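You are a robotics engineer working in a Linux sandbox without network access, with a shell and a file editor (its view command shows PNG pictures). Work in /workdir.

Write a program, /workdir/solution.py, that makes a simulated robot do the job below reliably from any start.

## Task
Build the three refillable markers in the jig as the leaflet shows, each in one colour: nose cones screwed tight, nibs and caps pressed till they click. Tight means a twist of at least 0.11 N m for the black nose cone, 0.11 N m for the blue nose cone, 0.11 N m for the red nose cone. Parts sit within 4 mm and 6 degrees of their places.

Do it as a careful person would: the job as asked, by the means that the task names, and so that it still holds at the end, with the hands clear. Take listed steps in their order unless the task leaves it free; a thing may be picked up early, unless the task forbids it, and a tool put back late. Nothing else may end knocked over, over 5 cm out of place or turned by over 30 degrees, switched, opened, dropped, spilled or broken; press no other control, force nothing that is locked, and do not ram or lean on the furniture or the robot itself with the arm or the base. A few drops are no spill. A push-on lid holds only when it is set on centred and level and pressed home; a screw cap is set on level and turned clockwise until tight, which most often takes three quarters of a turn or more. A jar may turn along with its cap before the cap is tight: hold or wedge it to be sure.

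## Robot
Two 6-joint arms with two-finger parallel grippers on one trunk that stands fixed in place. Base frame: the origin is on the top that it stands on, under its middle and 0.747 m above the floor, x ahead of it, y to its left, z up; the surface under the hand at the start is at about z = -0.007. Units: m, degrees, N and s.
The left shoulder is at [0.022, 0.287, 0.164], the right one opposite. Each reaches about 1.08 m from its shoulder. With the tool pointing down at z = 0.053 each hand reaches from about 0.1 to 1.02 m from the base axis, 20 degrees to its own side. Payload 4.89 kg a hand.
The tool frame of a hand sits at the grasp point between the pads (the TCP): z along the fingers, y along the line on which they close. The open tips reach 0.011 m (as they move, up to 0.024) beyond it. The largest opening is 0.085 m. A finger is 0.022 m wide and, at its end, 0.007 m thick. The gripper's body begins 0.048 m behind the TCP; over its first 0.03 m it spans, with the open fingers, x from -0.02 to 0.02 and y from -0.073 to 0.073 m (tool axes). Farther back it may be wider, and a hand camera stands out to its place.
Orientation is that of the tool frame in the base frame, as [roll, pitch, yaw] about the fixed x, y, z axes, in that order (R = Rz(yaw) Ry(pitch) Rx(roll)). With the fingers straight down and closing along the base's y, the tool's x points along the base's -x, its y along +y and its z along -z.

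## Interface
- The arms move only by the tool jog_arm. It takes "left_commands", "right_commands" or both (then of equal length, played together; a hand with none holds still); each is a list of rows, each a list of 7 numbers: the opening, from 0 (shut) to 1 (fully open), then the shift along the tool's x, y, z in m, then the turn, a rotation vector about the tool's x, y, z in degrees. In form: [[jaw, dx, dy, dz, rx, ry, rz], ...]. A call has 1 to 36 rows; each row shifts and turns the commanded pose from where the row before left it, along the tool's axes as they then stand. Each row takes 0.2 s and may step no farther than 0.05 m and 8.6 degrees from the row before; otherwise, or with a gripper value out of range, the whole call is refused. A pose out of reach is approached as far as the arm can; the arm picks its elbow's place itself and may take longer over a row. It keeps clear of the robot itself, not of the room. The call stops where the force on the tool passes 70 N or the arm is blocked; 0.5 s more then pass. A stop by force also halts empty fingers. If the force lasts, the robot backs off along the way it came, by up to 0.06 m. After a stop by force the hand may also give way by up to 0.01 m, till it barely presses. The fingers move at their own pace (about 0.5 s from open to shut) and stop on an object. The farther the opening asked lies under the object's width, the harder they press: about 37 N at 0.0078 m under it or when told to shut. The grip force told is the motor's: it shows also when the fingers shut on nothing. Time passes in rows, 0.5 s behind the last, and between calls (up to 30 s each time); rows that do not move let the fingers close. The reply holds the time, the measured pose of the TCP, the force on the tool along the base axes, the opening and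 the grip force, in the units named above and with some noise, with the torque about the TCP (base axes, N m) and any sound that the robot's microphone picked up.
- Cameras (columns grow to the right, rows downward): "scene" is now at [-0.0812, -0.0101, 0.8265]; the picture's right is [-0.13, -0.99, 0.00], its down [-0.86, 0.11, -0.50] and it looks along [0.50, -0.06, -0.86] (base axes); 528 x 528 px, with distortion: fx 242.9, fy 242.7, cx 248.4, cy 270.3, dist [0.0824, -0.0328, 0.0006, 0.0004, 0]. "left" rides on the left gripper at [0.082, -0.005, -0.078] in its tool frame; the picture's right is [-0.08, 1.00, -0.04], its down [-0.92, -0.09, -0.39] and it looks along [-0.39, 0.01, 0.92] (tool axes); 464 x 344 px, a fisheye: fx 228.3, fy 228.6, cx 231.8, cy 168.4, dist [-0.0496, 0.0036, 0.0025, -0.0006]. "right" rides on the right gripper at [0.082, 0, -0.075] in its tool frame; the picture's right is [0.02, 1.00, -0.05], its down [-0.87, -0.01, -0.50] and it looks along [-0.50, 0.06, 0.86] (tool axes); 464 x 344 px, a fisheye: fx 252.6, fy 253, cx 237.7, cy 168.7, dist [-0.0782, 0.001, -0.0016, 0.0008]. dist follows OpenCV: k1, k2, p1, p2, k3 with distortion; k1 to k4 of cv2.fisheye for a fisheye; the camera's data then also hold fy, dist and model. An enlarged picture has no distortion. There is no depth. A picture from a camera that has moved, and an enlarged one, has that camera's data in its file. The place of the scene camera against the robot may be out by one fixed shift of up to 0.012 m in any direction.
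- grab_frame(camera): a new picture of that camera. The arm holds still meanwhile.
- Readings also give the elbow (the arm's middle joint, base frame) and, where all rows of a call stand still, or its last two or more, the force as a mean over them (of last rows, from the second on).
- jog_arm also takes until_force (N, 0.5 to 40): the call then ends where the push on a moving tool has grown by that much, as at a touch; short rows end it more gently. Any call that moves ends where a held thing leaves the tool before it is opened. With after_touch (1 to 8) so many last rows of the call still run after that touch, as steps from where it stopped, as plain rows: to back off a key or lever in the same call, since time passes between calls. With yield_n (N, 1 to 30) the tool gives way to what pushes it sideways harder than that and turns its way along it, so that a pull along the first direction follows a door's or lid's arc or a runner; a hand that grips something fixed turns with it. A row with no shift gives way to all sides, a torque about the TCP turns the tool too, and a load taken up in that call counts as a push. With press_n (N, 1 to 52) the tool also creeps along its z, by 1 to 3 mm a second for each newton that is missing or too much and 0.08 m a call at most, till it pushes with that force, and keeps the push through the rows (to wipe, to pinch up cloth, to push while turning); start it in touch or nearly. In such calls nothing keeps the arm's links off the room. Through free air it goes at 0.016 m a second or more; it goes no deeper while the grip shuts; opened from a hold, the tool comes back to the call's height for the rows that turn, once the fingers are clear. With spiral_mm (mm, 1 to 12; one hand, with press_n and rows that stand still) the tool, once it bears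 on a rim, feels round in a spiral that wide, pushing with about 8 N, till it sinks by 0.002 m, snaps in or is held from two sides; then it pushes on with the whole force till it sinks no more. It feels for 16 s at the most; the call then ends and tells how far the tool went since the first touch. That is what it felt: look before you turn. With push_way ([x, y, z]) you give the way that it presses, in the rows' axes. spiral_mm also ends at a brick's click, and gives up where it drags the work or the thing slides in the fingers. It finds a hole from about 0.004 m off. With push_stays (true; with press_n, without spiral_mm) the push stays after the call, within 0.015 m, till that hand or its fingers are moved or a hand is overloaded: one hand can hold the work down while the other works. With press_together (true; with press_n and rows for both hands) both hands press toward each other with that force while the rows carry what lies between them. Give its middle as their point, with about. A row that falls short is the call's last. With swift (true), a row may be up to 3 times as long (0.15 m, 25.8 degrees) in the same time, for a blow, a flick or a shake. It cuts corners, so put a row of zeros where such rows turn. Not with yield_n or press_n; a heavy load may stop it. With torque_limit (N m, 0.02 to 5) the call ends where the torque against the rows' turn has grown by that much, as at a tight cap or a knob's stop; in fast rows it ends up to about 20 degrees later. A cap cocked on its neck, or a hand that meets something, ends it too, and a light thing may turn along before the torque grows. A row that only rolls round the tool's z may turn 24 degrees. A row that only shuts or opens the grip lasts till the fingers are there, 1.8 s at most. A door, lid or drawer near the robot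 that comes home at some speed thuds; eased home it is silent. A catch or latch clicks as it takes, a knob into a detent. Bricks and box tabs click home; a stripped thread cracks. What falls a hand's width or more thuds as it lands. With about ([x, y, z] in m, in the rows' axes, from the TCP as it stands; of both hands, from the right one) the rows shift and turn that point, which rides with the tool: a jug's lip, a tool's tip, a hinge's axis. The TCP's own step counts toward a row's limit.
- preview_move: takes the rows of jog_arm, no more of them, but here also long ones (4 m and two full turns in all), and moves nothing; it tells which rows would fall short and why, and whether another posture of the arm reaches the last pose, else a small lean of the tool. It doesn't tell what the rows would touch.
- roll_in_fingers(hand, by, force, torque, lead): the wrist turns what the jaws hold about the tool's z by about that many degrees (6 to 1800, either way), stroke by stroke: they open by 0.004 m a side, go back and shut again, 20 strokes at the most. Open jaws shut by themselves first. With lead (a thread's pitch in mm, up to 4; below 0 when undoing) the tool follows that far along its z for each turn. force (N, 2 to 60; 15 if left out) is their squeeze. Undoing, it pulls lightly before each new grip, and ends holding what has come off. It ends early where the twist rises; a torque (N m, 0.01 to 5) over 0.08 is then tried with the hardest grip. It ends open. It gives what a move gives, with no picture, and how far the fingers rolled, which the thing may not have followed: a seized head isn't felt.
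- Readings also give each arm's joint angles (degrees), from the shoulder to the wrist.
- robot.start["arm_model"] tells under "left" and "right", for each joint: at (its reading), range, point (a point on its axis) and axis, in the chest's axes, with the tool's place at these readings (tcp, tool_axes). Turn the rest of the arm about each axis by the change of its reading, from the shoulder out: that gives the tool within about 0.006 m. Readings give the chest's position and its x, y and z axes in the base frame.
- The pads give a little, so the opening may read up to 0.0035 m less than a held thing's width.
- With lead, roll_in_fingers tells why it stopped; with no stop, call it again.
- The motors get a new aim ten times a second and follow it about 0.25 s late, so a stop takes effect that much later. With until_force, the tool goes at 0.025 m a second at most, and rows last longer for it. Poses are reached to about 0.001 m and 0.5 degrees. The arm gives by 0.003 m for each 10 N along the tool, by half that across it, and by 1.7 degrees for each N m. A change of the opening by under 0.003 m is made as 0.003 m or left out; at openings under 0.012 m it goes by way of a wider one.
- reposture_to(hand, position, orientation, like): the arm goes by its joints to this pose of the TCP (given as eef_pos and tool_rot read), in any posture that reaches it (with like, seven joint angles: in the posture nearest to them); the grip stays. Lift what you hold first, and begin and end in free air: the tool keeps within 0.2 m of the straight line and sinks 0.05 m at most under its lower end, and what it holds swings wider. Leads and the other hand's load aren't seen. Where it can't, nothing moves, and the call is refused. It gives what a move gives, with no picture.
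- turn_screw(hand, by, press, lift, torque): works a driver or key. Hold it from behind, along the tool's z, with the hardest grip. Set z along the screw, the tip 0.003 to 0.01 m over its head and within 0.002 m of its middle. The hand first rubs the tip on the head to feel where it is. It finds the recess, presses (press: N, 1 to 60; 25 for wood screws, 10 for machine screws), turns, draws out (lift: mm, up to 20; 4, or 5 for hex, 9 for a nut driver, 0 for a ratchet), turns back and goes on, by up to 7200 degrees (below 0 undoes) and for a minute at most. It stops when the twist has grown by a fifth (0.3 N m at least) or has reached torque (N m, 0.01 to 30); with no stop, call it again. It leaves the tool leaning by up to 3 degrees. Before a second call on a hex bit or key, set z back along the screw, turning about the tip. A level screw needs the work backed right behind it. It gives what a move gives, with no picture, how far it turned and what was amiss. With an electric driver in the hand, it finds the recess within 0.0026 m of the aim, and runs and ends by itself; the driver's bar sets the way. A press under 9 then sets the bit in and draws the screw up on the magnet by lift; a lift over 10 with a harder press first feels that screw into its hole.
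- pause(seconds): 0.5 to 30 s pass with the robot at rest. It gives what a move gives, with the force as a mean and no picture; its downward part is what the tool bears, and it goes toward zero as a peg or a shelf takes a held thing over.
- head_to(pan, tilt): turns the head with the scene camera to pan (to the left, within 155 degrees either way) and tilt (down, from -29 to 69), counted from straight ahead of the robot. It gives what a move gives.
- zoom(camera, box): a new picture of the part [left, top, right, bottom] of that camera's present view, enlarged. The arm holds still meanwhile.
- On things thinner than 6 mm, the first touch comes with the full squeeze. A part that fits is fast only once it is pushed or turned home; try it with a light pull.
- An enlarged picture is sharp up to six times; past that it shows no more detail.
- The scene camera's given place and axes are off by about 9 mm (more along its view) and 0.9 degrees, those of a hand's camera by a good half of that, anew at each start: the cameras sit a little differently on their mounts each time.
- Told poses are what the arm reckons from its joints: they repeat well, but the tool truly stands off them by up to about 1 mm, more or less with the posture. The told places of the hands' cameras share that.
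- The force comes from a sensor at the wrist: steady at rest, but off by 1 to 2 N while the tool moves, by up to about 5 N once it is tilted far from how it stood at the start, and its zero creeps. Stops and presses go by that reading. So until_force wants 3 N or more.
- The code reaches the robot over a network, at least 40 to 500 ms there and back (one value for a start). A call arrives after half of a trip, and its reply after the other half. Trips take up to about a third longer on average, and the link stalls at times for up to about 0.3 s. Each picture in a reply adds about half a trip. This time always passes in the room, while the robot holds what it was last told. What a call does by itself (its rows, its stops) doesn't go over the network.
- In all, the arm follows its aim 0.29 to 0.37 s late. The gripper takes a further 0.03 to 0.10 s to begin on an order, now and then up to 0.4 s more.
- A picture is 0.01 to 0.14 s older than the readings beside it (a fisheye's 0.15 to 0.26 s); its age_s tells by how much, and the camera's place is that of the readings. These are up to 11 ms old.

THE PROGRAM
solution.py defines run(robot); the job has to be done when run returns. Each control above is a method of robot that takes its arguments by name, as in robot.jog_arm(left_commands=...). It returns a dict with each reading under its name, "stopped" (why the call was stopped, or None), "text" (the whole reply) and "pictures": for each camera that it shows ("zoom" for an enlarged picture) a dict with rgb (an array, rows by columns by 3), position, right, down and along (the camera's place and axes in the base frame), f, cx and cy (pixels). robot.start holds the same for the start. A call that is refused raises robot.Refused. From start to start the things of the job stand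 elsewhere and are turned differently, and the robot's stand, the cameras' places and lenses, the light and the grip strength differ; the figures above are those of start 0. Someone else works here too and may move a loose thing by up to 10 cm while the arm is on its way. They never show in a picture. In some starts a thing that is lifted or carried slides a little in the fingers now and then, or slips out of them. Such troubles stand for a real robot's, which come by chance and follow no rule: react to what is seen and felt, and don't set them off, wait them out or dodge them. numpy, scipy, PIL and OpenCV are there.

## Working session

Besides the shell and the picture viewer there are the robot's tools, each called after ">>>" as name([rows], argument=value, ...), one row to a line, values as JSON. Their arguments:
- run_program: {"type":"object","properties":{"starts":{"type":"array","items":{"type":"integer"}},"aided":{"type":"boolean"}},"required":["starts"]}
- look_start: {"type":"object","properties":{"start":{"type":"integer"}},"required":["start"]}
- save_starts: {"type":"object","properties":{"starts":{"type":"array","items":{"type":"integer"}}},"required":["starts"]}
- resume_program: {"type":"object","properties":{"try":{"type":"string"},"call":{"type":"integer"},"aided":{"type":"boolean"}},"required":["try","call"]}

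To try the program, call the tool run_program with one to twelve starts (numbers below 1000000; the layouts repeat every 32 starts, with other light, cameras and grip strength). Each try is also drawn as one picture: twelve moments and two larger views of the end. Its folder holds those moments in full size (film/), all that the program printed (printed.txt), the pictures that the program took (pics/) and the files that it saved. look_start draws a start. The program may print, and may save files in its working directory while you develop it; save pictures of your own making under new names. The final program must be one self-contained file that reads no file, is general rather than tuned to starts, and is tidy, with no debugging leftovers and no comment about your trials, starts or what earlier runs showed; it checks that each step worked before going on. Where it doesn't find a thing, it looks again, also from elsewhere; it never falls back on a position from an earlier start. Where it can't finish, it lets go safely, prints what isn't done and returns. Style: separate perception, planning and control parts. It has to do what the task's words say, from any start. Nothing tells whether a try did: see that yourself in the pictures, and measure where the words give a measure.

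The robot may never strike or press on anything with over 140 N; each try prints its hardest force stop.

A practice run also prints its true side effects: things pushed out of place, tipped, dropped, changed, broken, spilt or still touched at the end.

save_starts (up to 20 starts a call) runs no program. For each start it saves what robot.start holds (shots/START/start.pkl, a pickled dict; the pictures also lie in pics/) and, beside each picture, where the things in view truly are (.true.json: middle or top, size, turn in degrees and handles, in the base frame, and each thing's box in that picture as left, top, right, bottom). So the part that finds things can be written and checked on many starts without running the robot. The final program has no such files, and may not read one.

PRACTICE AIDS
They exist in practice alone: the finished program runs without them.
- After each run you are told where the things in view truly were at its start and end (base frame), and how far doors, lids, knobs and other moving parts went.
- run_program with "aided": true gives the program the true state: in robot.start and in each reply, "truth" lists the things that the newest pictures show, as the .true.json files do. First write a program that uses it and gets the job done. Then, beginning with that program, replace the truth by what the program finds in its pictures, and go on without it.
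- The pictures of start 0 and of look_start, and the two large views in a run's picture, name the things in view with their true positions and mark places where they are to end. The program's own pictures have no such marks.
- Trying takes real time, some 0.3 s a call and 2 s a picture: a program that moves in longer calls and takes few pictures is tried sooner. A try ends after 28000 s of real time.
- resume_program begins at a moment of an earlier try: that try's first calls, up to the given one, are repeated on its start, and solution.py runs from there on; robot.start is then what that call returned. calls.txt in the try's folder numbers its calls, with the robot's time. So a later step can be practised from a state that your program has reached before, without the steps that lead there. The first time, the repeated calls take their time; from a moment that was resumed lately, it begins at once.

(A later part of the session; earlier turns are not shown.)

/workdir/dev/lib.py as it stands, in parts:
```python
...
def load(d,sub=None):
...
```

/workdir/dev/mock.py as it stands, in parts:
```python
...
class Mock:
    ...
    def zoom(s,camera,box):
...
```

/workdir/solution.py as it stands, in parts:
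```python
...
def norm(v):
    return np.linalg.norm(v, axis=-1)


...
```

>>> run_program(starts=[127,102,143,138,124,125,126,97,99,100,103,109])

```text
start 127: the program ran to its end; ended at 1777 s after 787 calls; force stops 0; side effects: none; picture: runs/044_start127/film.png
truly, at the start (base frame, m): black barrel middle [0.152, 0.169, 0.027], turned 99.0 degrees; black ink cartridge middle [0.301, 0.192, 0.064], turned -149.0 degrees; blue barrel middle [0.133, 0.293, 0.027], turned 99.0 degrees; blue ink cartridge middle [0.281, 0.317, 0.064], turned -103.0 degrees; red barrel middle [0.143, 0.231, 0.027], turned 99.0 degrees; red ink cartridge middle [0.291, 0.255, 0.064], turned 38.0 degrees; black nose cone middle [0.269, -0.363, 0.022], turned 119.0 degrees; black broad cap middle [0.343, -0.354, 0.021], turned 159.0 degrees; blue nose cone middle [0.377, -0.085, 0.022], turned 161.0 degrees; blue felt nib middle [0.195, -0.258, 0.012], turned -5.0 degrees; blue broad cap middle [0.356, -0.202, 0.021], turned -172.0 degrees; red nose cone middle [0.467, -0.305, 0.022], turned 96.0 degrees; red felt nib middle [0.18, -0.191, 0.012], turned -49.0 degrees; red broad cap middle [0.384, 0.152, 0.021], turned 149.0 degrees; refillable marker leaflet middle [0.508, 0.241, 0.131], turned -81.0 degrees; duster middle [0.355, -0.532, 0.018], its own corners [[0.279, -0.59, 0.002], [0.262, -0.491, 0.002], [0.444, -0.461, 0.002], [0.386, -0.647, 0.002]], 30% lying open
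truly, at the end (base frame, m): black barrel middle [0.277, 0.081, 0.064], turned -113.0 degrees; black ink cartridge middle [0.277, 0.081, 0.073], turned 167.0 degrees; blue barrel middle [0.289, 0.004, 0.064], turned 139.0 degrees; blue ink cartridge middle [0.289, 0.003, 0.073], turned -173.0 degrees; red barrel middle [0.3, -0.073, 0.064], turned 161.0 degrees; red ink cartridge middle [0.301, -0.073, 0.073], turned -26.0 degrees; black nose cone middle [0.277, 0.081, 0.122], turned -84.0 degrees; black broad cap middle [0.277, 0.081, 0.149], turned 26.0 degrees; blue nose cone middle [0.289, 0.004, 0.122], turned -112.0 degrees; blue felt nib middle [0.289, 0.004, 0.145], turned 6.0 degrees; blue broad cap middle [0.289, 0.004, 0.149], turned -173.0 degrees; red nose cone middle [0.3, -0.073, 0.122], turned -118.0 degrees; red felt nib middle [0.3, -0.073, 0.145], turned -24.0 degrees; red broad cap middle [0.3, -0.073, 0.149], turned -3.0 degrees
black nib: the fingers did not get it
All three markers are built.

start 102: the program ran to its end; ended at 1694 s after 689 calls; force stops 0; side effects: none; picture: runs/044_start102/film.png
truly, at the start (base frame, m): black barrel middle [0.146, 0.217, 0.021], turned 104.0 degrees; black ink cartridge middle [0.312, 0.19, 0.059], turned 23.0 degrees; blue barrel middle [0.162, 0.154, 0.021], turned 104.0 degrees; blue ink cartridge middle [0.297, 0.253, 0.059], turned 73.0 degrees; red barrel middle [0.131, 0.28, 0.021], turned 103.0 degrees; red ink cartridge middle [0.282, 0.316, 0.059], turned 108.0 degrees; black nose cone middle [0.388, -0.353, 0.016], turned -166.0 degrees; black felt nib middle [0.337, 0.139, 0.006], turned 173.0 degrees; black broad cap middle [0.477, -0.206, 0.015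], turned 117.0 degrees; blue nose cone middle [0.388, 0.007, 0.016], turned -176.0 degrees; blue felt nib middle [0.485, -0.268, 0.006], turned 70.0 degrees; blue broad cap middle [0.296, -0.158, 0.015], turned 174.0 degrees; red nose cone middle [0.421, -0.107, 0.016], turned -24.0 degrees; red felt nib middle [0.388, -0.163, 0.006], turned 159.0 degrees; red broad cap middle [0.244, -0.298, 0.015], turned -97.0 degrees; refillable marker leaflet middle [0.518, 0.223, 0.125], turned -75.0 degrees
truly, at the end (base frame, m): black barrel middle [0.296, 0.074, 0.059], turned 32.0 degrees; black ink cartridge middle [0.296, 0.073, 0.068], turned -32.0 degrees; blue barrel middle [0.315, -0.004, 0.059], turned 141.0 degrees; blue ink cartridge middle [0.314, -0.004, 0.068], turned 6.0 degrees; red barrel middle [0.334, -0.082, 0.059], turned 173.0 degrees; red ink cartridge middle [0.334, -0.083, 0.068], turned 51.0 degrees; black nose cone middle [0.296, 0.074, 0.119], turned 87.0 degrees; black felt nib middle [0.296, 0.074, 0.142], turned 54.0 degrees; black broad cap middle [0.296, 0.074, 0.147], turned 67.0 degrees; blue nose cone middle [0.315, -0.004, 0.119], turned 109.0 degrees; blue felt nib middle [0.315, -0.004, 0.142], turned -12.0 degrees; blue broad cap middle [0.315, -0.004, 0.147], turned -10.0 degrees; red nose cone middle [0.334, -0.082, 0.119], turned 97.0 degrees; red felt nib middle [0.334, -0.082, 0.142], turned -1.0 degrees; red broad cap middle [0.334, -0.082, 0.147], turned 2.0 degrees
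All three markers are built.

start 143: the program ran to its end; ended at 1802 s after 722 calls; force stops 0; side effects: none; picture: runs/044_start143/film.png
truly, at the start (base frame, m): black barrel middle [0.177, 0.268, 0.019], turned -81.0 degrees; black ink cartridge middle [0.326, 0.227, 0.055], turned 1.0 degrees; blue barrel middle [0.189, 0.144, 0.019], turned 99.0 degrees; blue ink cartridge middle [0.335, 0.166, 0.055], turned -17.0 degrees; red barrel middle [0.179, 0.205, 0.019], turned -81.0 degrees; red ink cartridge middle [0.317, 0.289, 0.055], turned -47.0 degrees; black nose cone middle [0.438, -0.212, 0.013], turned -83.0 degrees; black felt nib middle [0.457, 0.036, -0.005], turned -8.0 degrees; black broad cap middle [0.411, -0.143, 0.013], turned -124.0 degrees; blue nose cone middle [0.27, -0.29, 0.013], turned 50.0 degrees; blue felt nib middle [0.44, -0.346, 0.004], turned -22.0 degrees; blue broad cap middle [0.44, -0.091, 0.013], turned -93.0 degrees; red nose cone middle [0.254, -0.16, 0.013], turned 176.0 degrees; red felt nib middle [0.244, -0.239, 0.004], turned 159.0 degrees; red broad cap middle [0.389, -0.266, 0.013], turned 162.0 degrees; refillable marker leaflet middle [0.543, 0.215, 0.123], turned -81.0 degrees
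truly, at the end (base frame, m): black barrel middle [0.311, 0.055, 0.055], turned -149.0 degrees; black ink cartridge middle [0.311, 0.054, 0.063], turned -50.0 degrees; blue barrel middle [0.322, -0.021, 0.055], turned 128.0 degrees; blue ink cartridge middle [0.322, -0.021, 0.063], turned -56.0 degrees; red barrel middle [0.333, -0.097, 0.055], turned 119.0 degrees; red ink cartridge middle [0.334, -0.098, 0.063], turned -124.0 degrees; black nose cone middle [0.311, 0.055, 0.113], turned -43.0 degrees; black felt nib middle [0.311, 0.055, 0.135], turned -77.0 degrees; black broad cap middle [0.311, 0.055, 0.139], turned 54.0 degrees; blue nose cone middle [0.322, -0.021, 0.113], turned -77.0 degrees; blue felt nib middle [0.322, -0.021, 0.135], turned -24.0 degrees; blue broad cap middle [0.322, -0.021, 0.139], turned 18.0 degrees; red nose cone middle [0.333, -0.097, 0.113], turned -146.0 degrees; red felt nib middle [0.333, -0.097, 0.135], turned -20.0 degrees; red broad cap middle [0.333, -0.097, 0.139], turned -15.0 degrees
black nib: the fingers cannot get at it
All three markers are built.

start 138: the program ran to its end; ended at 1726 s after 779 calls; force stops 0; side effects: none; picture: runs/044_start138/film.png
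truly, at the start (base frame, m): black barrel middle [0.272, 0.104, 0.024], turned 84.0 degrees; black ink cartridge middle [0.436, 0.217, 0.061], turned 49.0 degrees; blue barrel middle [0.284, 0.232, 0.024], turned -96.0 degrees; blue ink cartridge middle [0.424, 0.089, 0.061], turned 137.0 degrees; red barrel middle [0.278, 0.168, 0.024], turned -96.0 degrees; red ink cartridge middle [0.43, 0.153, 0.061], turned -133.0 degrees; black nose cone middle [0.262, -0.166, 0.019], turned 115.0 degrees; black felt nib middle [0.177, -0.45, 0.009], turned 3.0 degrees; black broad cap middle [0.269, -0.284, 0.018], turned 1.0 degrees; blue nose cone middle [0.462, -0.104, 0.019], turned 162.0 degrees; blue felt nib middle [0.464, -0.416, 0.009], turned -7.0 degrees; blue broad cap middle [0.323, -0.444, 0.018], turned -178.0 degrees; red nose cone middle [0.41, -0.365, 0.019], turned 28.0 degrees; red felt nib middle [0.432, -0.164, 0.009], turned 5.0 degrees; red broad cap middle [0.167, -0.314, 0.018], turned 87.0 degrees; refillable marker leaflet middle [0.635, 0.081, 0.128], turned -96.0 degrees
truly, at the end (base frame, m): black barrel middle [0.371, -0.015, 0.061], turned -117.0 degrees; black ink cartridge middle [0.371, -0.015, 0.07], turned 3.0 degrees; blue barrel middle [0.363, -0.093, 0.061], turned 122.0 degrees; blue ink cartridge middle [0.363, -0.094, 0.07], turned 113.0 degrees; red barrel middle [0.356, -0.172, 0.061], turned 121.0 degrees; red ink cartridge middle [0.356, -0.173, 0.07], turned 164.0 degrees; black nose cone middle [0.371, -0.015, 0.12], turned -118.0 degrees; black broad cap middle [0.371, -0.015, 0.148], turned 43.0 degrees; blue nose cone middle [0.363, -0.093, 0.12], turned -20.0 degrees; blue felt nib middle [0.363, -0.093, 0.143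], turned -76.0 degrees; blue broad cap middle [0.363, -0.093, 0.148], turned -30.0 degrees; red nose cone middle [0.356, -0.172, 0.12], turned 147.0 degrees; red felt nib middle [0.356, -0.172, 0.143], turned 5.0 degrees; red broad cap middle [0.356, -0.172, 0.148], turned 20.0 degrees
black nib: the black nib is no longer where it was
black nib: the black nib is no longer where it was
black cap: the black cap is no longer where it was
All three markers are built.

start 124: the program ran to its end; ended at 1687 s after 720 calls; force stops 0; side effects: none; picture: runs/044_start124/film.png
truly, at the start (base frame, m): black barrel middle [0.192, 0.193, 0.02], turned 89.0 degrees; black ink cartridge middle [0.341, 0.251, 0.055], turned -178.0 degrees; blue barrel middle [0.194, 0.254, 0.02], turned 89.0 degrees; blue ink cartridge middle [0.339, 0.189, 0.055], turned 81.0 degrees; red barrel middle [0.195, 0.316, 0.02], turned 90.0 degrees; red ink cartridge middle [0.342, 0.312, 0.055], turned -57.0 degrees; black nose cone middle [0.222, -0.217, 0.014], turned -32.0 degrees; black felt nib middle [0.369, -0.249, 0.005], turned 77.0 degrees; black broad cap middle [0.212, -0.001, 0.014], turned 68.0 degrees; blue nose cone middle [0.434, -0.05, 0.008], turned -31.0 degrees; blue felt nib middle [0.193, -0.272, 0.005], turned 57.0 degrees; blue broad cap middle [0.426, -0.367, 0.005], turned -122.0 degrees; red nose cone middle [0.366, -0.149, 0.014], turned -108.0 degrees; red felt nib middle [0.213, -0.044, 0.005], turned -43.0 degrees; red broad cap middle [0.404, 0.16, 0.014], turned 74.0 degrees; refillable marker leaflet middle [0.546, 0.201, 0.124], turned -91.0 degrees
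truly, at the end (base frame, m): black barrel middle [0.296, 0.086, 0.055], turned -109.0 degrees; black ink cartridge middle [0.296, 0.085, 0.064], turned 139.0 degrees; blue barrel middle [0.294, 0.01, 0.055], turned 167.0 degrees; blue ink cartridge middle [0.294, 0.01, 0.064], turned 30.0 degrees; red barrel middle [0.292, -0.066, 0.055], turned 123.0 degrees; red ink cartridge middle [0.293, -0.066, 0.064], turned -130.0 degrees; black nose cone middle [0.296, 0.086, 0.113], turned -28.0 degrees; black felt nib middle [0.296, 0.086, 0.135], turned 35.0 degrees; black broad cap middle [0.296, 0.086, 0.139], turned -6.0 degrees; blue nose cone middle [0.294, 0.01, 0.113], turned 82.0 degrees; blue broad cap middle [0.294, 0.01, 0.139], turned -7.0 degrees; red nose cone middle [0.292, -0.066, 0.113], turned -132.0 degrees; red felt nib middle [0.292, -0.066, 0.135], turned -33.0 degrees; red broad cap middle [0.292, -0.066, 0.139], turned 124.0 degrees
All three markers are built.

start 125: the program ran to its end; ended at 1683 s after 673 calls; force stops 0; side effects: none; picture: runs/044_start125/film.png
truly, at the start (base frame, m): black barrel middle [0.275, 0.299, 0.019], turned 90.0 degrees; black ink cartridge middle [0.422, 0.299, 0.055], turned -139.0 degrees; blue barrel middle [0.275, 0.237, 0.019], turned 90.0 degrees; blue ink cartridge middle [0.422, 0.238, 0.055], turned 67.0 degrees; red barrel middle [0.275, 0.36, 0.019], turned 90.0 degrees; red ink cartridge middle [0.421, 0.361, 0.055], turned 32.0 degrees; black nose cone middle [0.267, -0.322, 0.006], turned 48.0 degrees; black felt nib middle [0.209, -0.18, 0.005], turned 150.0 degrees; black broad cap middle [0.504, 0.034, 0.014], turned 3.0 degrees; blue nose cone middle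 [0.453, -0.157, 0.014], turned 142.0 degrees; blue felt nib middle [0.294, -0.067, 0.005], turned 45.0 degrees; blue broad cap middle [0.399, -0.136, 0.014], turned 46.0 degrees; red nose cone middle [0.345, -0.343, 0.006], turned 66.0 degrees; red felt nib middle [0.301, -0.26, 0.005], turned -44.0 degrees; red broad cap middle [0.307, -0.177, 0.014], turned 127.0 degrees; refillable marker leaflet middle [0.623, 0.266, 0.124], turned -90.0 degrees
truly, at the end (base frame, m): black barrel middle [0.382, 0.134, 0.055], turned -89.0 degrees; black ink cartridge middle [0.382, 0.133, 0.063], turned 177.0 degrees; blue barrel middle [0.382, 0.058, 0.055], turned 135.0 degrees; blue ink cartridge middle [0.382, 0.058, 0.063], turned 31.0 degrees; red barrel middle [0.382, -0.018, 0.055], turned -18.0 degrees; red ink cartridge middle [0.383, -0.018, 0.063], turned -22.0 degrees; black nose cone middle [0.382, 0.134, 0.112], turned -172.0 degrees; black felt nib middle [0.382, 0.134, 0.134], turned 44.0 degrees; black broad cap middle [0.382, 0.134, 0.138], turned -61.0 degrees; blue nose cone middle [0.382, 0.058, 0.112], turned 98.0 degrees; blue felt nib middle [0.382, 0.058, 0.134], turned -7.0 degrees; blue broad cap middle [0.382, 0.058, 0.138], turned 154.0 degrees; red nose cone middle [0.382, -0.018, 0.112], turned 168.0 degrees; red felt nib middle [0.382, -0.018, 0.134], turned -43.0 degrees; red broad cap middle [0.382, -0.018, 0.138], turned -36.0 degrees
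All three markers are built.

start 126: the program ran to its end; ended at 1561 s after 693 calls; force stops 0; side effects: none; picture: runs/044_start126/film.png
truly, at the start (base frame, m): black barrel middle [0.17, 0.146, 0.027], turned 96.0 degrees; black ink cartridge middle [0.314, 0.224, 0.064], turned -31.0 degrees; blue barrel middle [0.164, 0.209, 0.027], turned 96.0 degrees; blue ink cartridge middle [0.308, 0.287, 0.064], turned -110.0 degrees; red barrel middle [0.158, 0.272, 0.027], turned -85.0 degrees; red ink cartridge middle [0.32, 0.161, 0.064], turned 77.0 degrees; black nose cone middle [0.187, -0.398, 0.022], turned -16.0 degrees; black felt nib middle [0.259, -0.328, 0.012], turned 24.0 degrees; black broad cap middle [0.217, -0.163, 0.021], turned 101.0 degrees; blue nose cone middle [0.236, -0.247, 0.022], turned -129.0 degrees; blue felt nib middle [0.138, -0.215, 0.012], turned -4.0 degrees; blue broad cap middle [0.416, -0.057, 0.021], turned 11.0 degrees; red nose cone middle [0.35, -0.182, 0.022], turned 135.0 degrees; red felt nib middle [0.323, -0.346, 0.012], turned 9.0 degrees; red broad cap middle [0.474, -0.375, 0.018], turned 23.0 degrees; refillable marker leaflet middle [0.529, 0.197, 0.131], turned -84.0 degrees
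truly, at the end (base frame, m): black barrel middle [0.289, 0.05, 0.064], turned -109.0 degrees; black ink cartridge middle [0.289, 0.049, 0.073], turned -66.0 degrees; blue barrel middle [0.296, -0.027, 0.064], turned 111.0 degrees; blue ink cartridge middle [0.296, -0.028, 0.073], turned 169.0 degrees; red barrel middle [0.304, -0.104, 0.064], turned 122.0 degrees; red ink cartridge middle [0.304, -0.105, 0.073], turned 36.0 degrees; black nose cone middle [0.289, 0.05, 0.122], turned 124.0 degrees; black broad cap middle [0.289, 0.05, 0.149], turned 6.0 degrees; blue nose cone middle [0.296, -0.027, 0.122], turned -27.0 degrees; blue broad cap middle [0.296, -0.027, 0.149], turned 44.0 degrees; red nose cone middle [0.304, -0.104, 0.122], turned -12.0 degrees; red broad cap middle [0.304, -0.104, 0.149], turned -162.0 degrees
red cap: stopped in row 15 (right hand): the held thing left the tool; the commanded pose is now the measured one
All three markers are built.

start 97: the program ran to its end; ended at 1583 s after 718 calls; force stops 0; side effects: none; picture: runs/044_start97/film.png
truly, at the start (base frame, m): black barrel middle [0.261, 0.273, 0.019], turned 94.0 degrees; black ink cartridge middle [0.404, 0.345, 0.054], turned -145.0 degrees; blue barrel middle [0.257, 0.335, 0.019], turned -86.0 degrees; blue ink cartridge middle [0.412, 0.221, 0.054], turned -109.0 degrees; red barrel middle [0.265, 0.211, 0.019], turned -86.0 degrees; red ink cartridge middle [0.408, 0.283, 0.054], turned 118.0 degrees; black nose cone middle [0.498, -0.31, 0.013], turned -109.0 degrees; black felt nib middle [0.278, -0.34, -0.004], turned 167.0 degrees; black broad cap middle [0.405, -0.11, 0.013], turned 123.0 degrees; blue nose cone middle [0.287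, 0.107, 0.013], turned -173.0 degrees; blue felt nib middle [0.425, 0.121, 0.004], turned -69.0 degrees; blue broad cap middle [0.438, -0.334, 0.004], turned 99.0 degrees; red nose cone middle [0.47, -0.036, 0.013], turned 2.0 degrees; red felt nib middle [0.503, -0.249, 0.004], turned 44.0 degrees; red broad cap middle [0.334, -0.266, 0.013], turned 72.0 degrees; refillable marker leaflet middle [0.616, 0.269, 0.123], turned -86.0 degrees
truly, at the end (base frame, m): black barrel middle [0.378, 0.114, 0.054], turned -93.0 degrees; black ink cartridge middle [0.378, 0.114, 0.063], turned 157.0 degrees; blue barrel middle [0.383, 0.038, 0.054], turned 134.0 degrees; blue ink cartridge middle [0.384, 0.038, 0.063], turned -146.0 degrees; red barrel middle [0.388, -0.038, 0.054], turned 121.0 degrees; red ink cartridge middle [0.388, -0.038, 0.063], turned 48.0 degrees; black nose cone middle [0.378, 0.114, 0.112], turned 62.0 degrees; black broad cap middle [0.378, 0.114, 0.138], turned -147.0 degrees; blue nose cone middle [0.383, 0.038, 0.112], turned -133.0 degrees; blue felt nib middle [0.383, 0.038, 0.134], turned -25.0 degrees; blue broad cap middle [0.383, 0.038, 0.138], turned 15.0 degrees; red nose cone middle [0.388, -0.038, 0.112], turned -30.0 degrees; red broad cap middle [0.388, -0.038, 0.138], turned -74.0 degrees
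black cone: the black cone is no longer where it was
All three markers are built.

start 99: the program ran to its end; ended at 1387 s after 655 calls; force stops 0; side effects: none; picture: runs/044_start99/film.png
truly, at the start (base frame, m): black barrel middle [0.263, 0.299, 0.025], turned -92.0 degrees; black ink cartridge middle [0.414, 0.231, 0.062], turned 53.0 degrees; blue barrel middle [0.259, 0.171, 0.025], turned 88.0 degrees; blue ink cartridge middle [0.412, 0.167, 0.062], turned 95.0 degrees; red barrel middle [0.261, 0.235, 0.025], turned -92.0 degrees; red ink cartridge middle [0.415, 0.295, 0.062], turned 163.0 degrees; black nose cone middle [0.271, -0.106, 0.02], turned 75.0 degrees; black felt nib middle [0.192, -0.216, 0.01], turned 84.0 degrees; black broad cap middle [0.435, 0.132, 0.019], turned -173.0 degrees; blue nose cone middle [0.201, -0.322, 0.02], turned 38.0 degrees; blue felt nib middle [0.477, -0.078, 0.01], turned -175.0 degrees; blue broad cap middle [0.471, -0.225, 0.019], turned 153.0 degrees; red nose cone middle [0.271, -0.328, 0.02], turned 109.0 degrees; red felt nib middle [0.229, -0.21, 0.01], turned -175.0 degrees; red broad cap middle [0.269, -0.033, 0.019], turned 45.0 degrees; refillable marker leaflet middle [0.623, 0.174, 0.129], turned -92.0 degrees
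truly, at the end (base frame, m): black barrel middle [0.366, 0.06, 0.062], turned -120.0 degrees; black ink cartridge middle [0.365, 0.06, 0.071], turned 12.0 degrees; blue barrel middle [0.364, -0.018, 0.062], turned 162.0 degrees; blue ink cartridge middle [0.364, -0.018, 0.071], turned 56.0 degrees; red barrel middle [0.362, -0.097, 0.062], turned 123.0 degrees; red ink cartridge middle [0.362, -0.097, 0.071], turned 108.0 degrees; black nose cone middle [0.366, 0.06, 0.121], turned 69.0 degrees; black felt nib middle [0.366, 0.06, 0.144], turned -43.0 degrees; black broad cap middle [0.366, 0.06, 0.149], turned -6.0 degrees; blue nose cone middle [0.364, -0.018, 0.121], turned -35.0 degrees; blue felt nib middle [0.364, -0.018, 0.144], turned -176.0 degrees; blue broad cap middle [0.364, -0.018, 0.149], turned 33.0 degrees; red nose cone middle [0.362, -0.097, 0.121], turned 18.0 degrees; red felt nib middle [0.362, -0.097, 0.144], turned 5.0 degrees; red broad cap middle [0.362, -0.097, 0.149], turned -49.0 degrees
All three markers are built.

start 100: the program ran to its end; ended at 1449 s after 688 calls; force stops 0; side effects: none; picture: runs/044_start100/film.png
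truly, at the start (base frame, m): black barrel middle [0.192, 0.204, 0.02], turned 101.0 degrees; black ink cartridge middle [0.322, 0.291, 0.054], turned -96.0 degrees; blue barrel middle [0.181, 0.264, 0.02], turned -79.0 degrees; blue ink cartridge middle [0.333, 0.232, 0.054], turned -26.0 degrees; red barrel middle [0.204, 0.145, 0.02], turned -79.0 degrees; red ink cartridge middle [0.345, 0.172, 0.054], turned -127.0 degrees; black nose cone middle [0.421, -0.341, 0.014], turned 20.0 degrees; black felt nib middle [0.428, 0.089, 0.005], turned 20.0 degrees; black broad cap middle [0.428, -0.271, 0.014], turned 93.0 degrees; blue nose cone middle [0.295, -0.306, 0.014], turned -37.0 degrees; blue felt nib middle [0.27, -0.105, 0.005], turned 7.0 degrees; blue broad cap middle [0.261, -0.036, 0.014], turned -99.0 degrees; red nose cone middle [0.235, -0.329, 0.014], turned 136.0 degrees; red felt nib middle [0.263, -0.264, 0.005], turned -166.0 degrees; red broad cap middle [0.467, -0.096, 0.014], turned 96.0 degrees; refillable marker leaflet middle [0.534, 0.266, 0.125], turned -81.0 degrees
truly, at the end (base frame, m): black barrel middle [0.325, 0.064, 0.054], turned -81.0 degrees; black ink cartridge middle [0.325, 0.064, 0.063], turned -167.0 degrees; blue barrel middle [0.339, -0.008, 0.054], turned 122.0 degrees; blue ink cartridge middle [0.339, -0.009, 0.063], turned -75.0 degrees; red barrel middle [0.352, -0.081, 0.054], turned 129.0 degrees; red ink cartridge middle [0.353, -0.081, 0.063], turned -173.0 degrees; black nose cone middle [0.325, 0.064, 0.11], turned -37.0 degrees; black felt nib middle [0.325, 0.064, 0.132], turned -128.0 degrees; black broad cap middle [0.325, 0.064, 0.136], turned 28.0 degrees; blue nose cone middle [0.339, -0.008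, 0.11], turned -73.0 degrees; blue felt nib middle [0.339, -0.008, 0.132], turned -19.0 degrees; blue broad cap middle [0.339, -0.008, 0.136], turned 11.0 degrees; red nose cone middle [0.352, -0.081, 0.11], turned -167.0 degrees; red felt nib middle [0.352, -0.081, 0.132], turned -7.0 degrees; red broad cap middle [0.352, -0.081, 0.136], turned -35.0 degrees
All three markers are built.

start 103: the program ran to its end; ended at 1779 s after 764 calls; force stops 0; side effects: none; picture: runs/044_start103/film.png
truly, at the start (base frame, m): black barrel middle [0.258, 0.289, 0.023], turned 86.0 degrees; black ink cartridge middle [0.408, 0.34, 0.058], turned -130.0 degrees; blue barrel middle [0.262, 0.35, 0.023], turned -94.0 degrees; blue ink cartridge middle [0.399, 0.218, 0.058], turned 18.0 degrees; red barrel middle [0.254, 0.228, 0.023], turned -94.0 degrees; red ink cartridge middle [0.403, 0.279, 0.058], turned 80.0 degrees; black nose cone middle [0.344, -0.374, 0.009], turned 54.0 degrees; black felt nib middle [0.478, -0.218, 0.0], turned 171.0 degrees; black broad cap middle [0.338, -0.258, 0.017], turned 117.0 degrees; blue nose cone middle [0.119, -0.212, 0.009], turned 160.0 degrees; blue felt nib middle [0.407, 0.097, 0.008], turned -4.0 degrees; blue broad cap middle [0.143, -0.154, 0.013], turned 160.0 degrees; red nose cone middle [0.426, -0.141, 0.018], turned 153.0 degrees; red felt nib middle [0.272, -0.235, 0.008], turned -25.0 degrees; red broad cap middle [0.411, 0.022, 0.017], turned 149.0 degrees; refillable marker leaflet middle [0.61, 0.232, 0.128], turned -93.0 degrees
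truly, at the end (base frame, m): black barrel middle [0.352, 0.117, 0.058], turned 61.0 degrees; black ink cartridge middle [0.351, 0.117, 0.067], turned 168.0 degrees; blue barrel middle [0.347, 0.043, 0.058], turned 119.0 degrees; blue ink cartridge middle [0.346, 0.042, 0.067], turned -32.0 degrees; red barrel middle [0.341, -0.033, 0.058], turned 120.0 degrees; red ink cartridge middle [0.341, -0.033, 0.067], turned 22.0 degrees; black nose cone middle [0.352, 0.117, 0.115], turned -115.0 degrees; black felt nib middle [0.352, 0.117, 0.137], turned 127.0 degrees; black broad cap middle [0.352, 0.117, 0.141], turned 51.0 degrees; blue nose cone middle [0.347, 0.043, 0.115], turned -164.0 degrees; blue felt nib middle [0.347, 0.043, 0.137], turned 66.0 degrees; blue broad cap middle [0.347, 0.043, 0.141], turned -9.0 degrees; red nose cone middle [0.341, -0.033, 0.115], turned 9.0 degrees; red felt nib middle [0.341, -0.033, 0.137], turned -35.0 degrees; red broad cap middle [0.341, -0.033, 0.141], turned 135.0 degrees
All three markers are built.

start 109: the program ran to its end; ended at 1935 s after 826 calls; force stops 0; side effects: none; picture: runs/044_start109/film.png
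truly, at the start (base frame, m): black barrel middle [0.178, 0.161, 0.021], turned 101.0 degrees; black ink cartridge middle [0.296, 0.309, 0.056], turned -148.0 degrees; blue barrel middle [0.166, 0.221, 0.021], turned -79.0 degrees; blue ink cartridge middle [0.32, 0.19, 0.056], turned 45.0 degrees; red barrel middle [0.154, 0.28, 0.021], turned 101.0 degrees; red ink cartridge middle [0.308, 0.249, 0.056], turned 173.0 degrees; black nose cone middle [0.252, -0.395, 0.008], turned 150.0 degrees; black felt nib middle [0.443, -0.183, 0.007], turned -167.0 degrees; black broad cap middle [0.216, -0.334, 0.015], turned 100.0 degrees; blue nose cone middle [0.25, -0.242, 0.016], turned 21.0 degrees; blue felt nib middle [0.262, -0.285, 0.007], turned 127.0 degrees; blue broad cap middle [0.405, -0.061, 0.016], turned 86.0 degrees; red nose cone middle [0.36, -0.413, 0.008], turned 91.0 degrees; red felt nib middle [0.474, -0.341, -0.001], turned -80.0 degrees; red broad cap middle [0.412, 0.165, 0.015], turned 89.0 degrees; refillable marker leaflet middle [0.526, 0.254, 0.126], turned -79.0 degrees
truly, at the end (base frame, m): black barrel middle [0.302, 0.082, 0.056], turned 86.0 degrees; black ink cartridge middle [0.302, 0.082, 0.065], turned 145.0 degrees; blue barrel middle [0.316, 0.009, 0.056], turned -105.0 degrees; blue ink cartridge middle [0.317, 0.009, 0.065], turned -16.0 degrees; red barrel middle [0.332, -0.064, 0.056], turned 159.0 degrees; red ink cartridge middle [0.332, -0.065, 0.065], turned 96.0 degrees; black nose cone middle [0.302, 0.082, 0.113], turned -62.0 degrees; black felt nib middle [0.302, 0.082, 0.134], turned 85.0 degrees; black broad cap middle [0.302, 0.082, 0.138], turned 80.0 degrees; blue nose cone middle [0.316, 0.009, 0.113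], turned 106.0 degrees; blue felt nib middle [0.316, 0.009, 0.134], turned 7.0 degrees; blue broad cap middle [0.316, 0.009, 0.138], turned 26.0 degrees; red nose cone middle [0.332, -0.064, 0.113], turned -132.0 degrees; red felt nib middle [0.332, -0.064, 0.134], turned 4.0 degrees; red broad cap middle [0.332, -0.064, 0.138], turned 18.0 degrees
black cone: the black cone is no longer where it was
All three markers are built.
```

```bash
cd /workdir && cmp solution.py /tmp/solution_044.py && cat > /tmp/nibs.py <<'EOF'
import sys,glob,json,cv2,numpy as np
# args: RUN start:x:y:z ... ; shows, of the close pictures aimed at that nib's place, the last before the cap went on
T=[]
for a in sys.argv[2:]:
    s,*p=a.split(':'); p=np.array(p,float); hits=[]
    for f in sorted(glob.glob(f'/workdir/runs/{sys.argv[1]}_start{s}/pics/*zoom.json'),key=lambda f:int(f.split('/')[-1].split('_')[0])):
        d=json.load(open(f)); v=p-d['position']; al=np.array(d['along']); z=v@al
        if 0.14<z<0.32 and np.linalg.norm(v-z*al)<0.009: hits.append((f,np.linalg.norm(v-z*al)))
    f=min(hits,key=lambda h:h[1])[0]; im=cv2.imread(f[:-4]+'png'); im=cv2.resize(np.clip(im*(120/im.mean()),0,255).astype('uint8'),(200,200),interpolation=cv2.INTER_AREA)
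    cv2.putText(im,s,(3,14),0,.5,(0,255,255),1); T.append(im)
while len(T)%4: T.append(T[0]*0)
cv2.imwrite('/tmp/v.png',np.vstack([np.hstack(T[i:i+4]) for i in range(0,len(T),4)]))
EOF
python3 /tmp/nibs.py 044 127:.277:.081:.145 138:.371:-.015:.143 124:.294:.01:.135 126:.289:.05:.145 126:.296:-.027:.145 126:.304:-.104:.145 97:.378:.114:.134 97:.388:-.038:.134
```

```text
Traceback (most recent call last):
  File "/tmp/nibs.py", line 9, in <module>
    f=min(hits,key=lambda h:h[1])[0]; im=cv2.imread(f[:-4]+'png'); im=cv2.resize(np.clip(im*(120/im.mean()),0,255).astype('uint8'),(200,200),interpolation=cv2.INTER_AREA)
      ~~~^^^^^^^^^^^^^^^^^^^^^^^^
ValueError: min() iterable argument is empty
```

View /tmp/v.png

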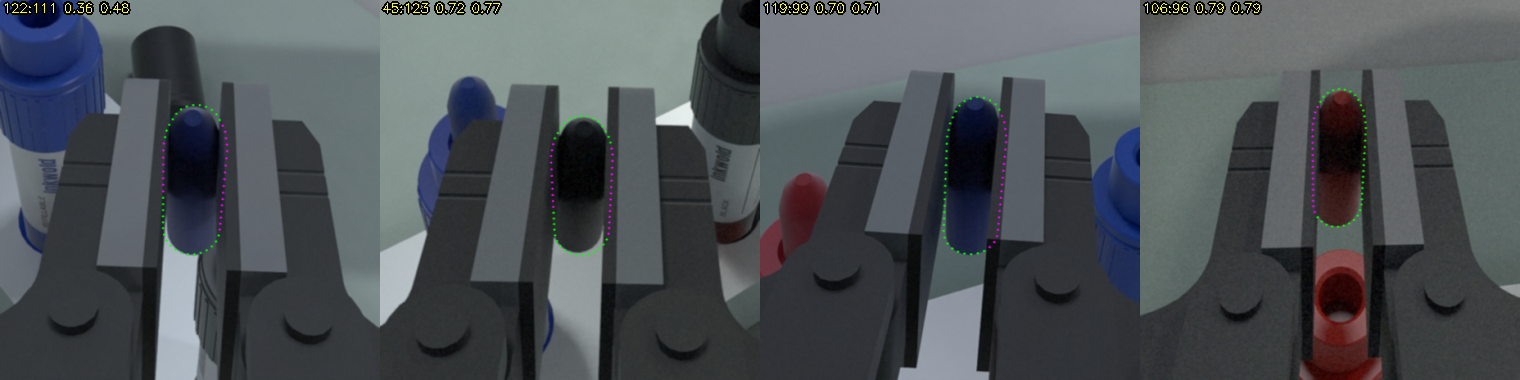

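```bash
cd /workdir && ls runs/044_start126/pics | wc -l; ls runs/044_start126/pics | grep png | tr '\n' ' ' | sed 's/.png//g'; echo; cat $(ls runs/044_start126/pics/*zoom.json | tail -1) | tr -d ' \n' | cut -c1-400; echo; grep -c zoom runs/044_start126/calls.txt; ls runs/044_start126/film
```

```text
294
000_left 000_right 000_scene 007_scene 008_zoom 009_zoom 010_zoom 012_zoom 015_zoom 018_zoom 020_zoom 023_zoom 025_zoom 027_zoom 029_zoom 030_zoom 035_zoom 037_zoom 040_zoom 042_zoom 045_zoom 047_zoom 048_zoom 051_zoom 052_zoom 055_zoom 058_zoom 061_zoom 072_zoom 073_zoom 083_zoom 085_zoom 087_zoom 090_zoom 095_zoom 107_zoom 108_zoom 120_zoom 122_zoom 125_zoom 127_zoom 131_zoom 140_zoom 141_zoom 151_zoom 153_zoom 155_zoom 158_zoom 160_zoom 170_zoom 171_zoom 191_zoom 193_zoom 195_zoom 197_zoom 199_zoom 207_zoom 208_zoom 231_zoom 233_zoom 235_zoom 237_zoom 239_zoom 246_zoom 247_zoom 264_zoom 266_zoom 269_zoom 271_zoom 273_zoom 280_zoom 281_zoom 336_zoom 338_zoom 341_zoom 343_zoom 346_zoom 354_zoom 355_zoom 412_zoom 414_zoom 417_zoom 419_zoom 423_zoom 438_zoom 440_zoom 443_zoom 449_zoom 450_zoom 506_zoom 508_zoom 510_zoom 512_zoom 514_zoom 525_zoom 527_zoom 529_zoom 537_zoom 538_zoom 552_zoom 554_zoom 556_zoom 558_zoom 560_zoom 568_zoom 569_zoom 582_zoom 584_zoom 586_zoom 588_zoom 590_zoom 602_zoom 605_zoom 607_zoom 615_zoom 616_zoom 628_zoom 630_zoom 632_zoom 634_zoom 635_zoom 638_zoom 640_zoom 642_zoom 651_zoom 653_zoom 655_zoom 661_zoom 662_zoom 681_zoom 683_zoom 685_zoom 687_zoom 691_zoom 702_zoom 703_zoom 715_zoom 717_zoom 720_zoom 721_zoom 723_zoom 725_zoom 727_zoom 733_zoom 734_zoom 748_zoom 750_zoom 
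{"position":[0.3849,0.0272,0.2506],"right":[0.8092,-0.5862,0.0405],"down":[-0.3101,-0.3674,0.8769],"along":[-0.4991,-0.7221,-0.4791],"f":673.6,"cx":187.9,"cy":247.7,"age_s":0.197}

143
00_0s.png
01_37s.png
02_124s.png
03_183s.png
04_253s.png
05_355s.png
06_552s.png
07_764s.png
08_950s.png
09_1113s.png
10_1378s.png
11_1561s.png
```

```bash
cd /workdir && rm /tmp/v.png && python3 - <<'EOF'
s=open('/tmp/nibs.py').read()
s=s.replace("if 0.14<z<0.32 and np.linalg.norm(v-z*al)<0.009: hits.append((f,np.linalg.norm(v-z*al)))",
"""if 0.14<z<0.32:
            h,w=cv2.imread(f[:-4]+'png').shape[:2]; e=np.hypot(d['cx']+d['f']*(v@d['right'])/z-w/2,d['cy']+d['f']*(v@d['down'])/z-h/2)*z/d['f']
            if e<0.014: hits.append(f)""").replace("f=min(hits,key=lambda h:h[1])[0]","f=hits[-4]")
open('/tmp/nibs.py','w').write(s)
EOF
python3 /tmp/nibs.py 044 127:.277:.081:.145 138:.371:-.015:.143 124:.294:.01:.135 126:.289:.05:.145 126:.296:-.027:.145 126:.304:-.104:.145 97:.378:.114:.134 97:.388:-.038:.134
```

```text
(no output)
```

View /tmp/v.png

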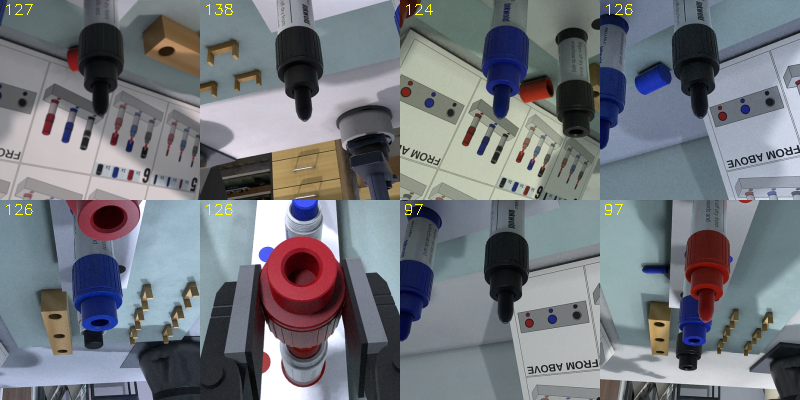

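```bash
cd /workdir && python3 -c "
import cv2,numpy as np
T=[cv2.resize(cv2.imread('runs/044_start126/pics/%d_zoom.png'%n),(220,220),interpolation=3) for n in (554,584,628,750)]
cv2.imwrite('/tmp/v.png',np.hstack([np.clip(t*(120/t.mean()),0,255).astype('uint8') for t in T]))"; cmp solution.py /tmp/solution_044.py && echo unchanged
```

```text
unchanged
```

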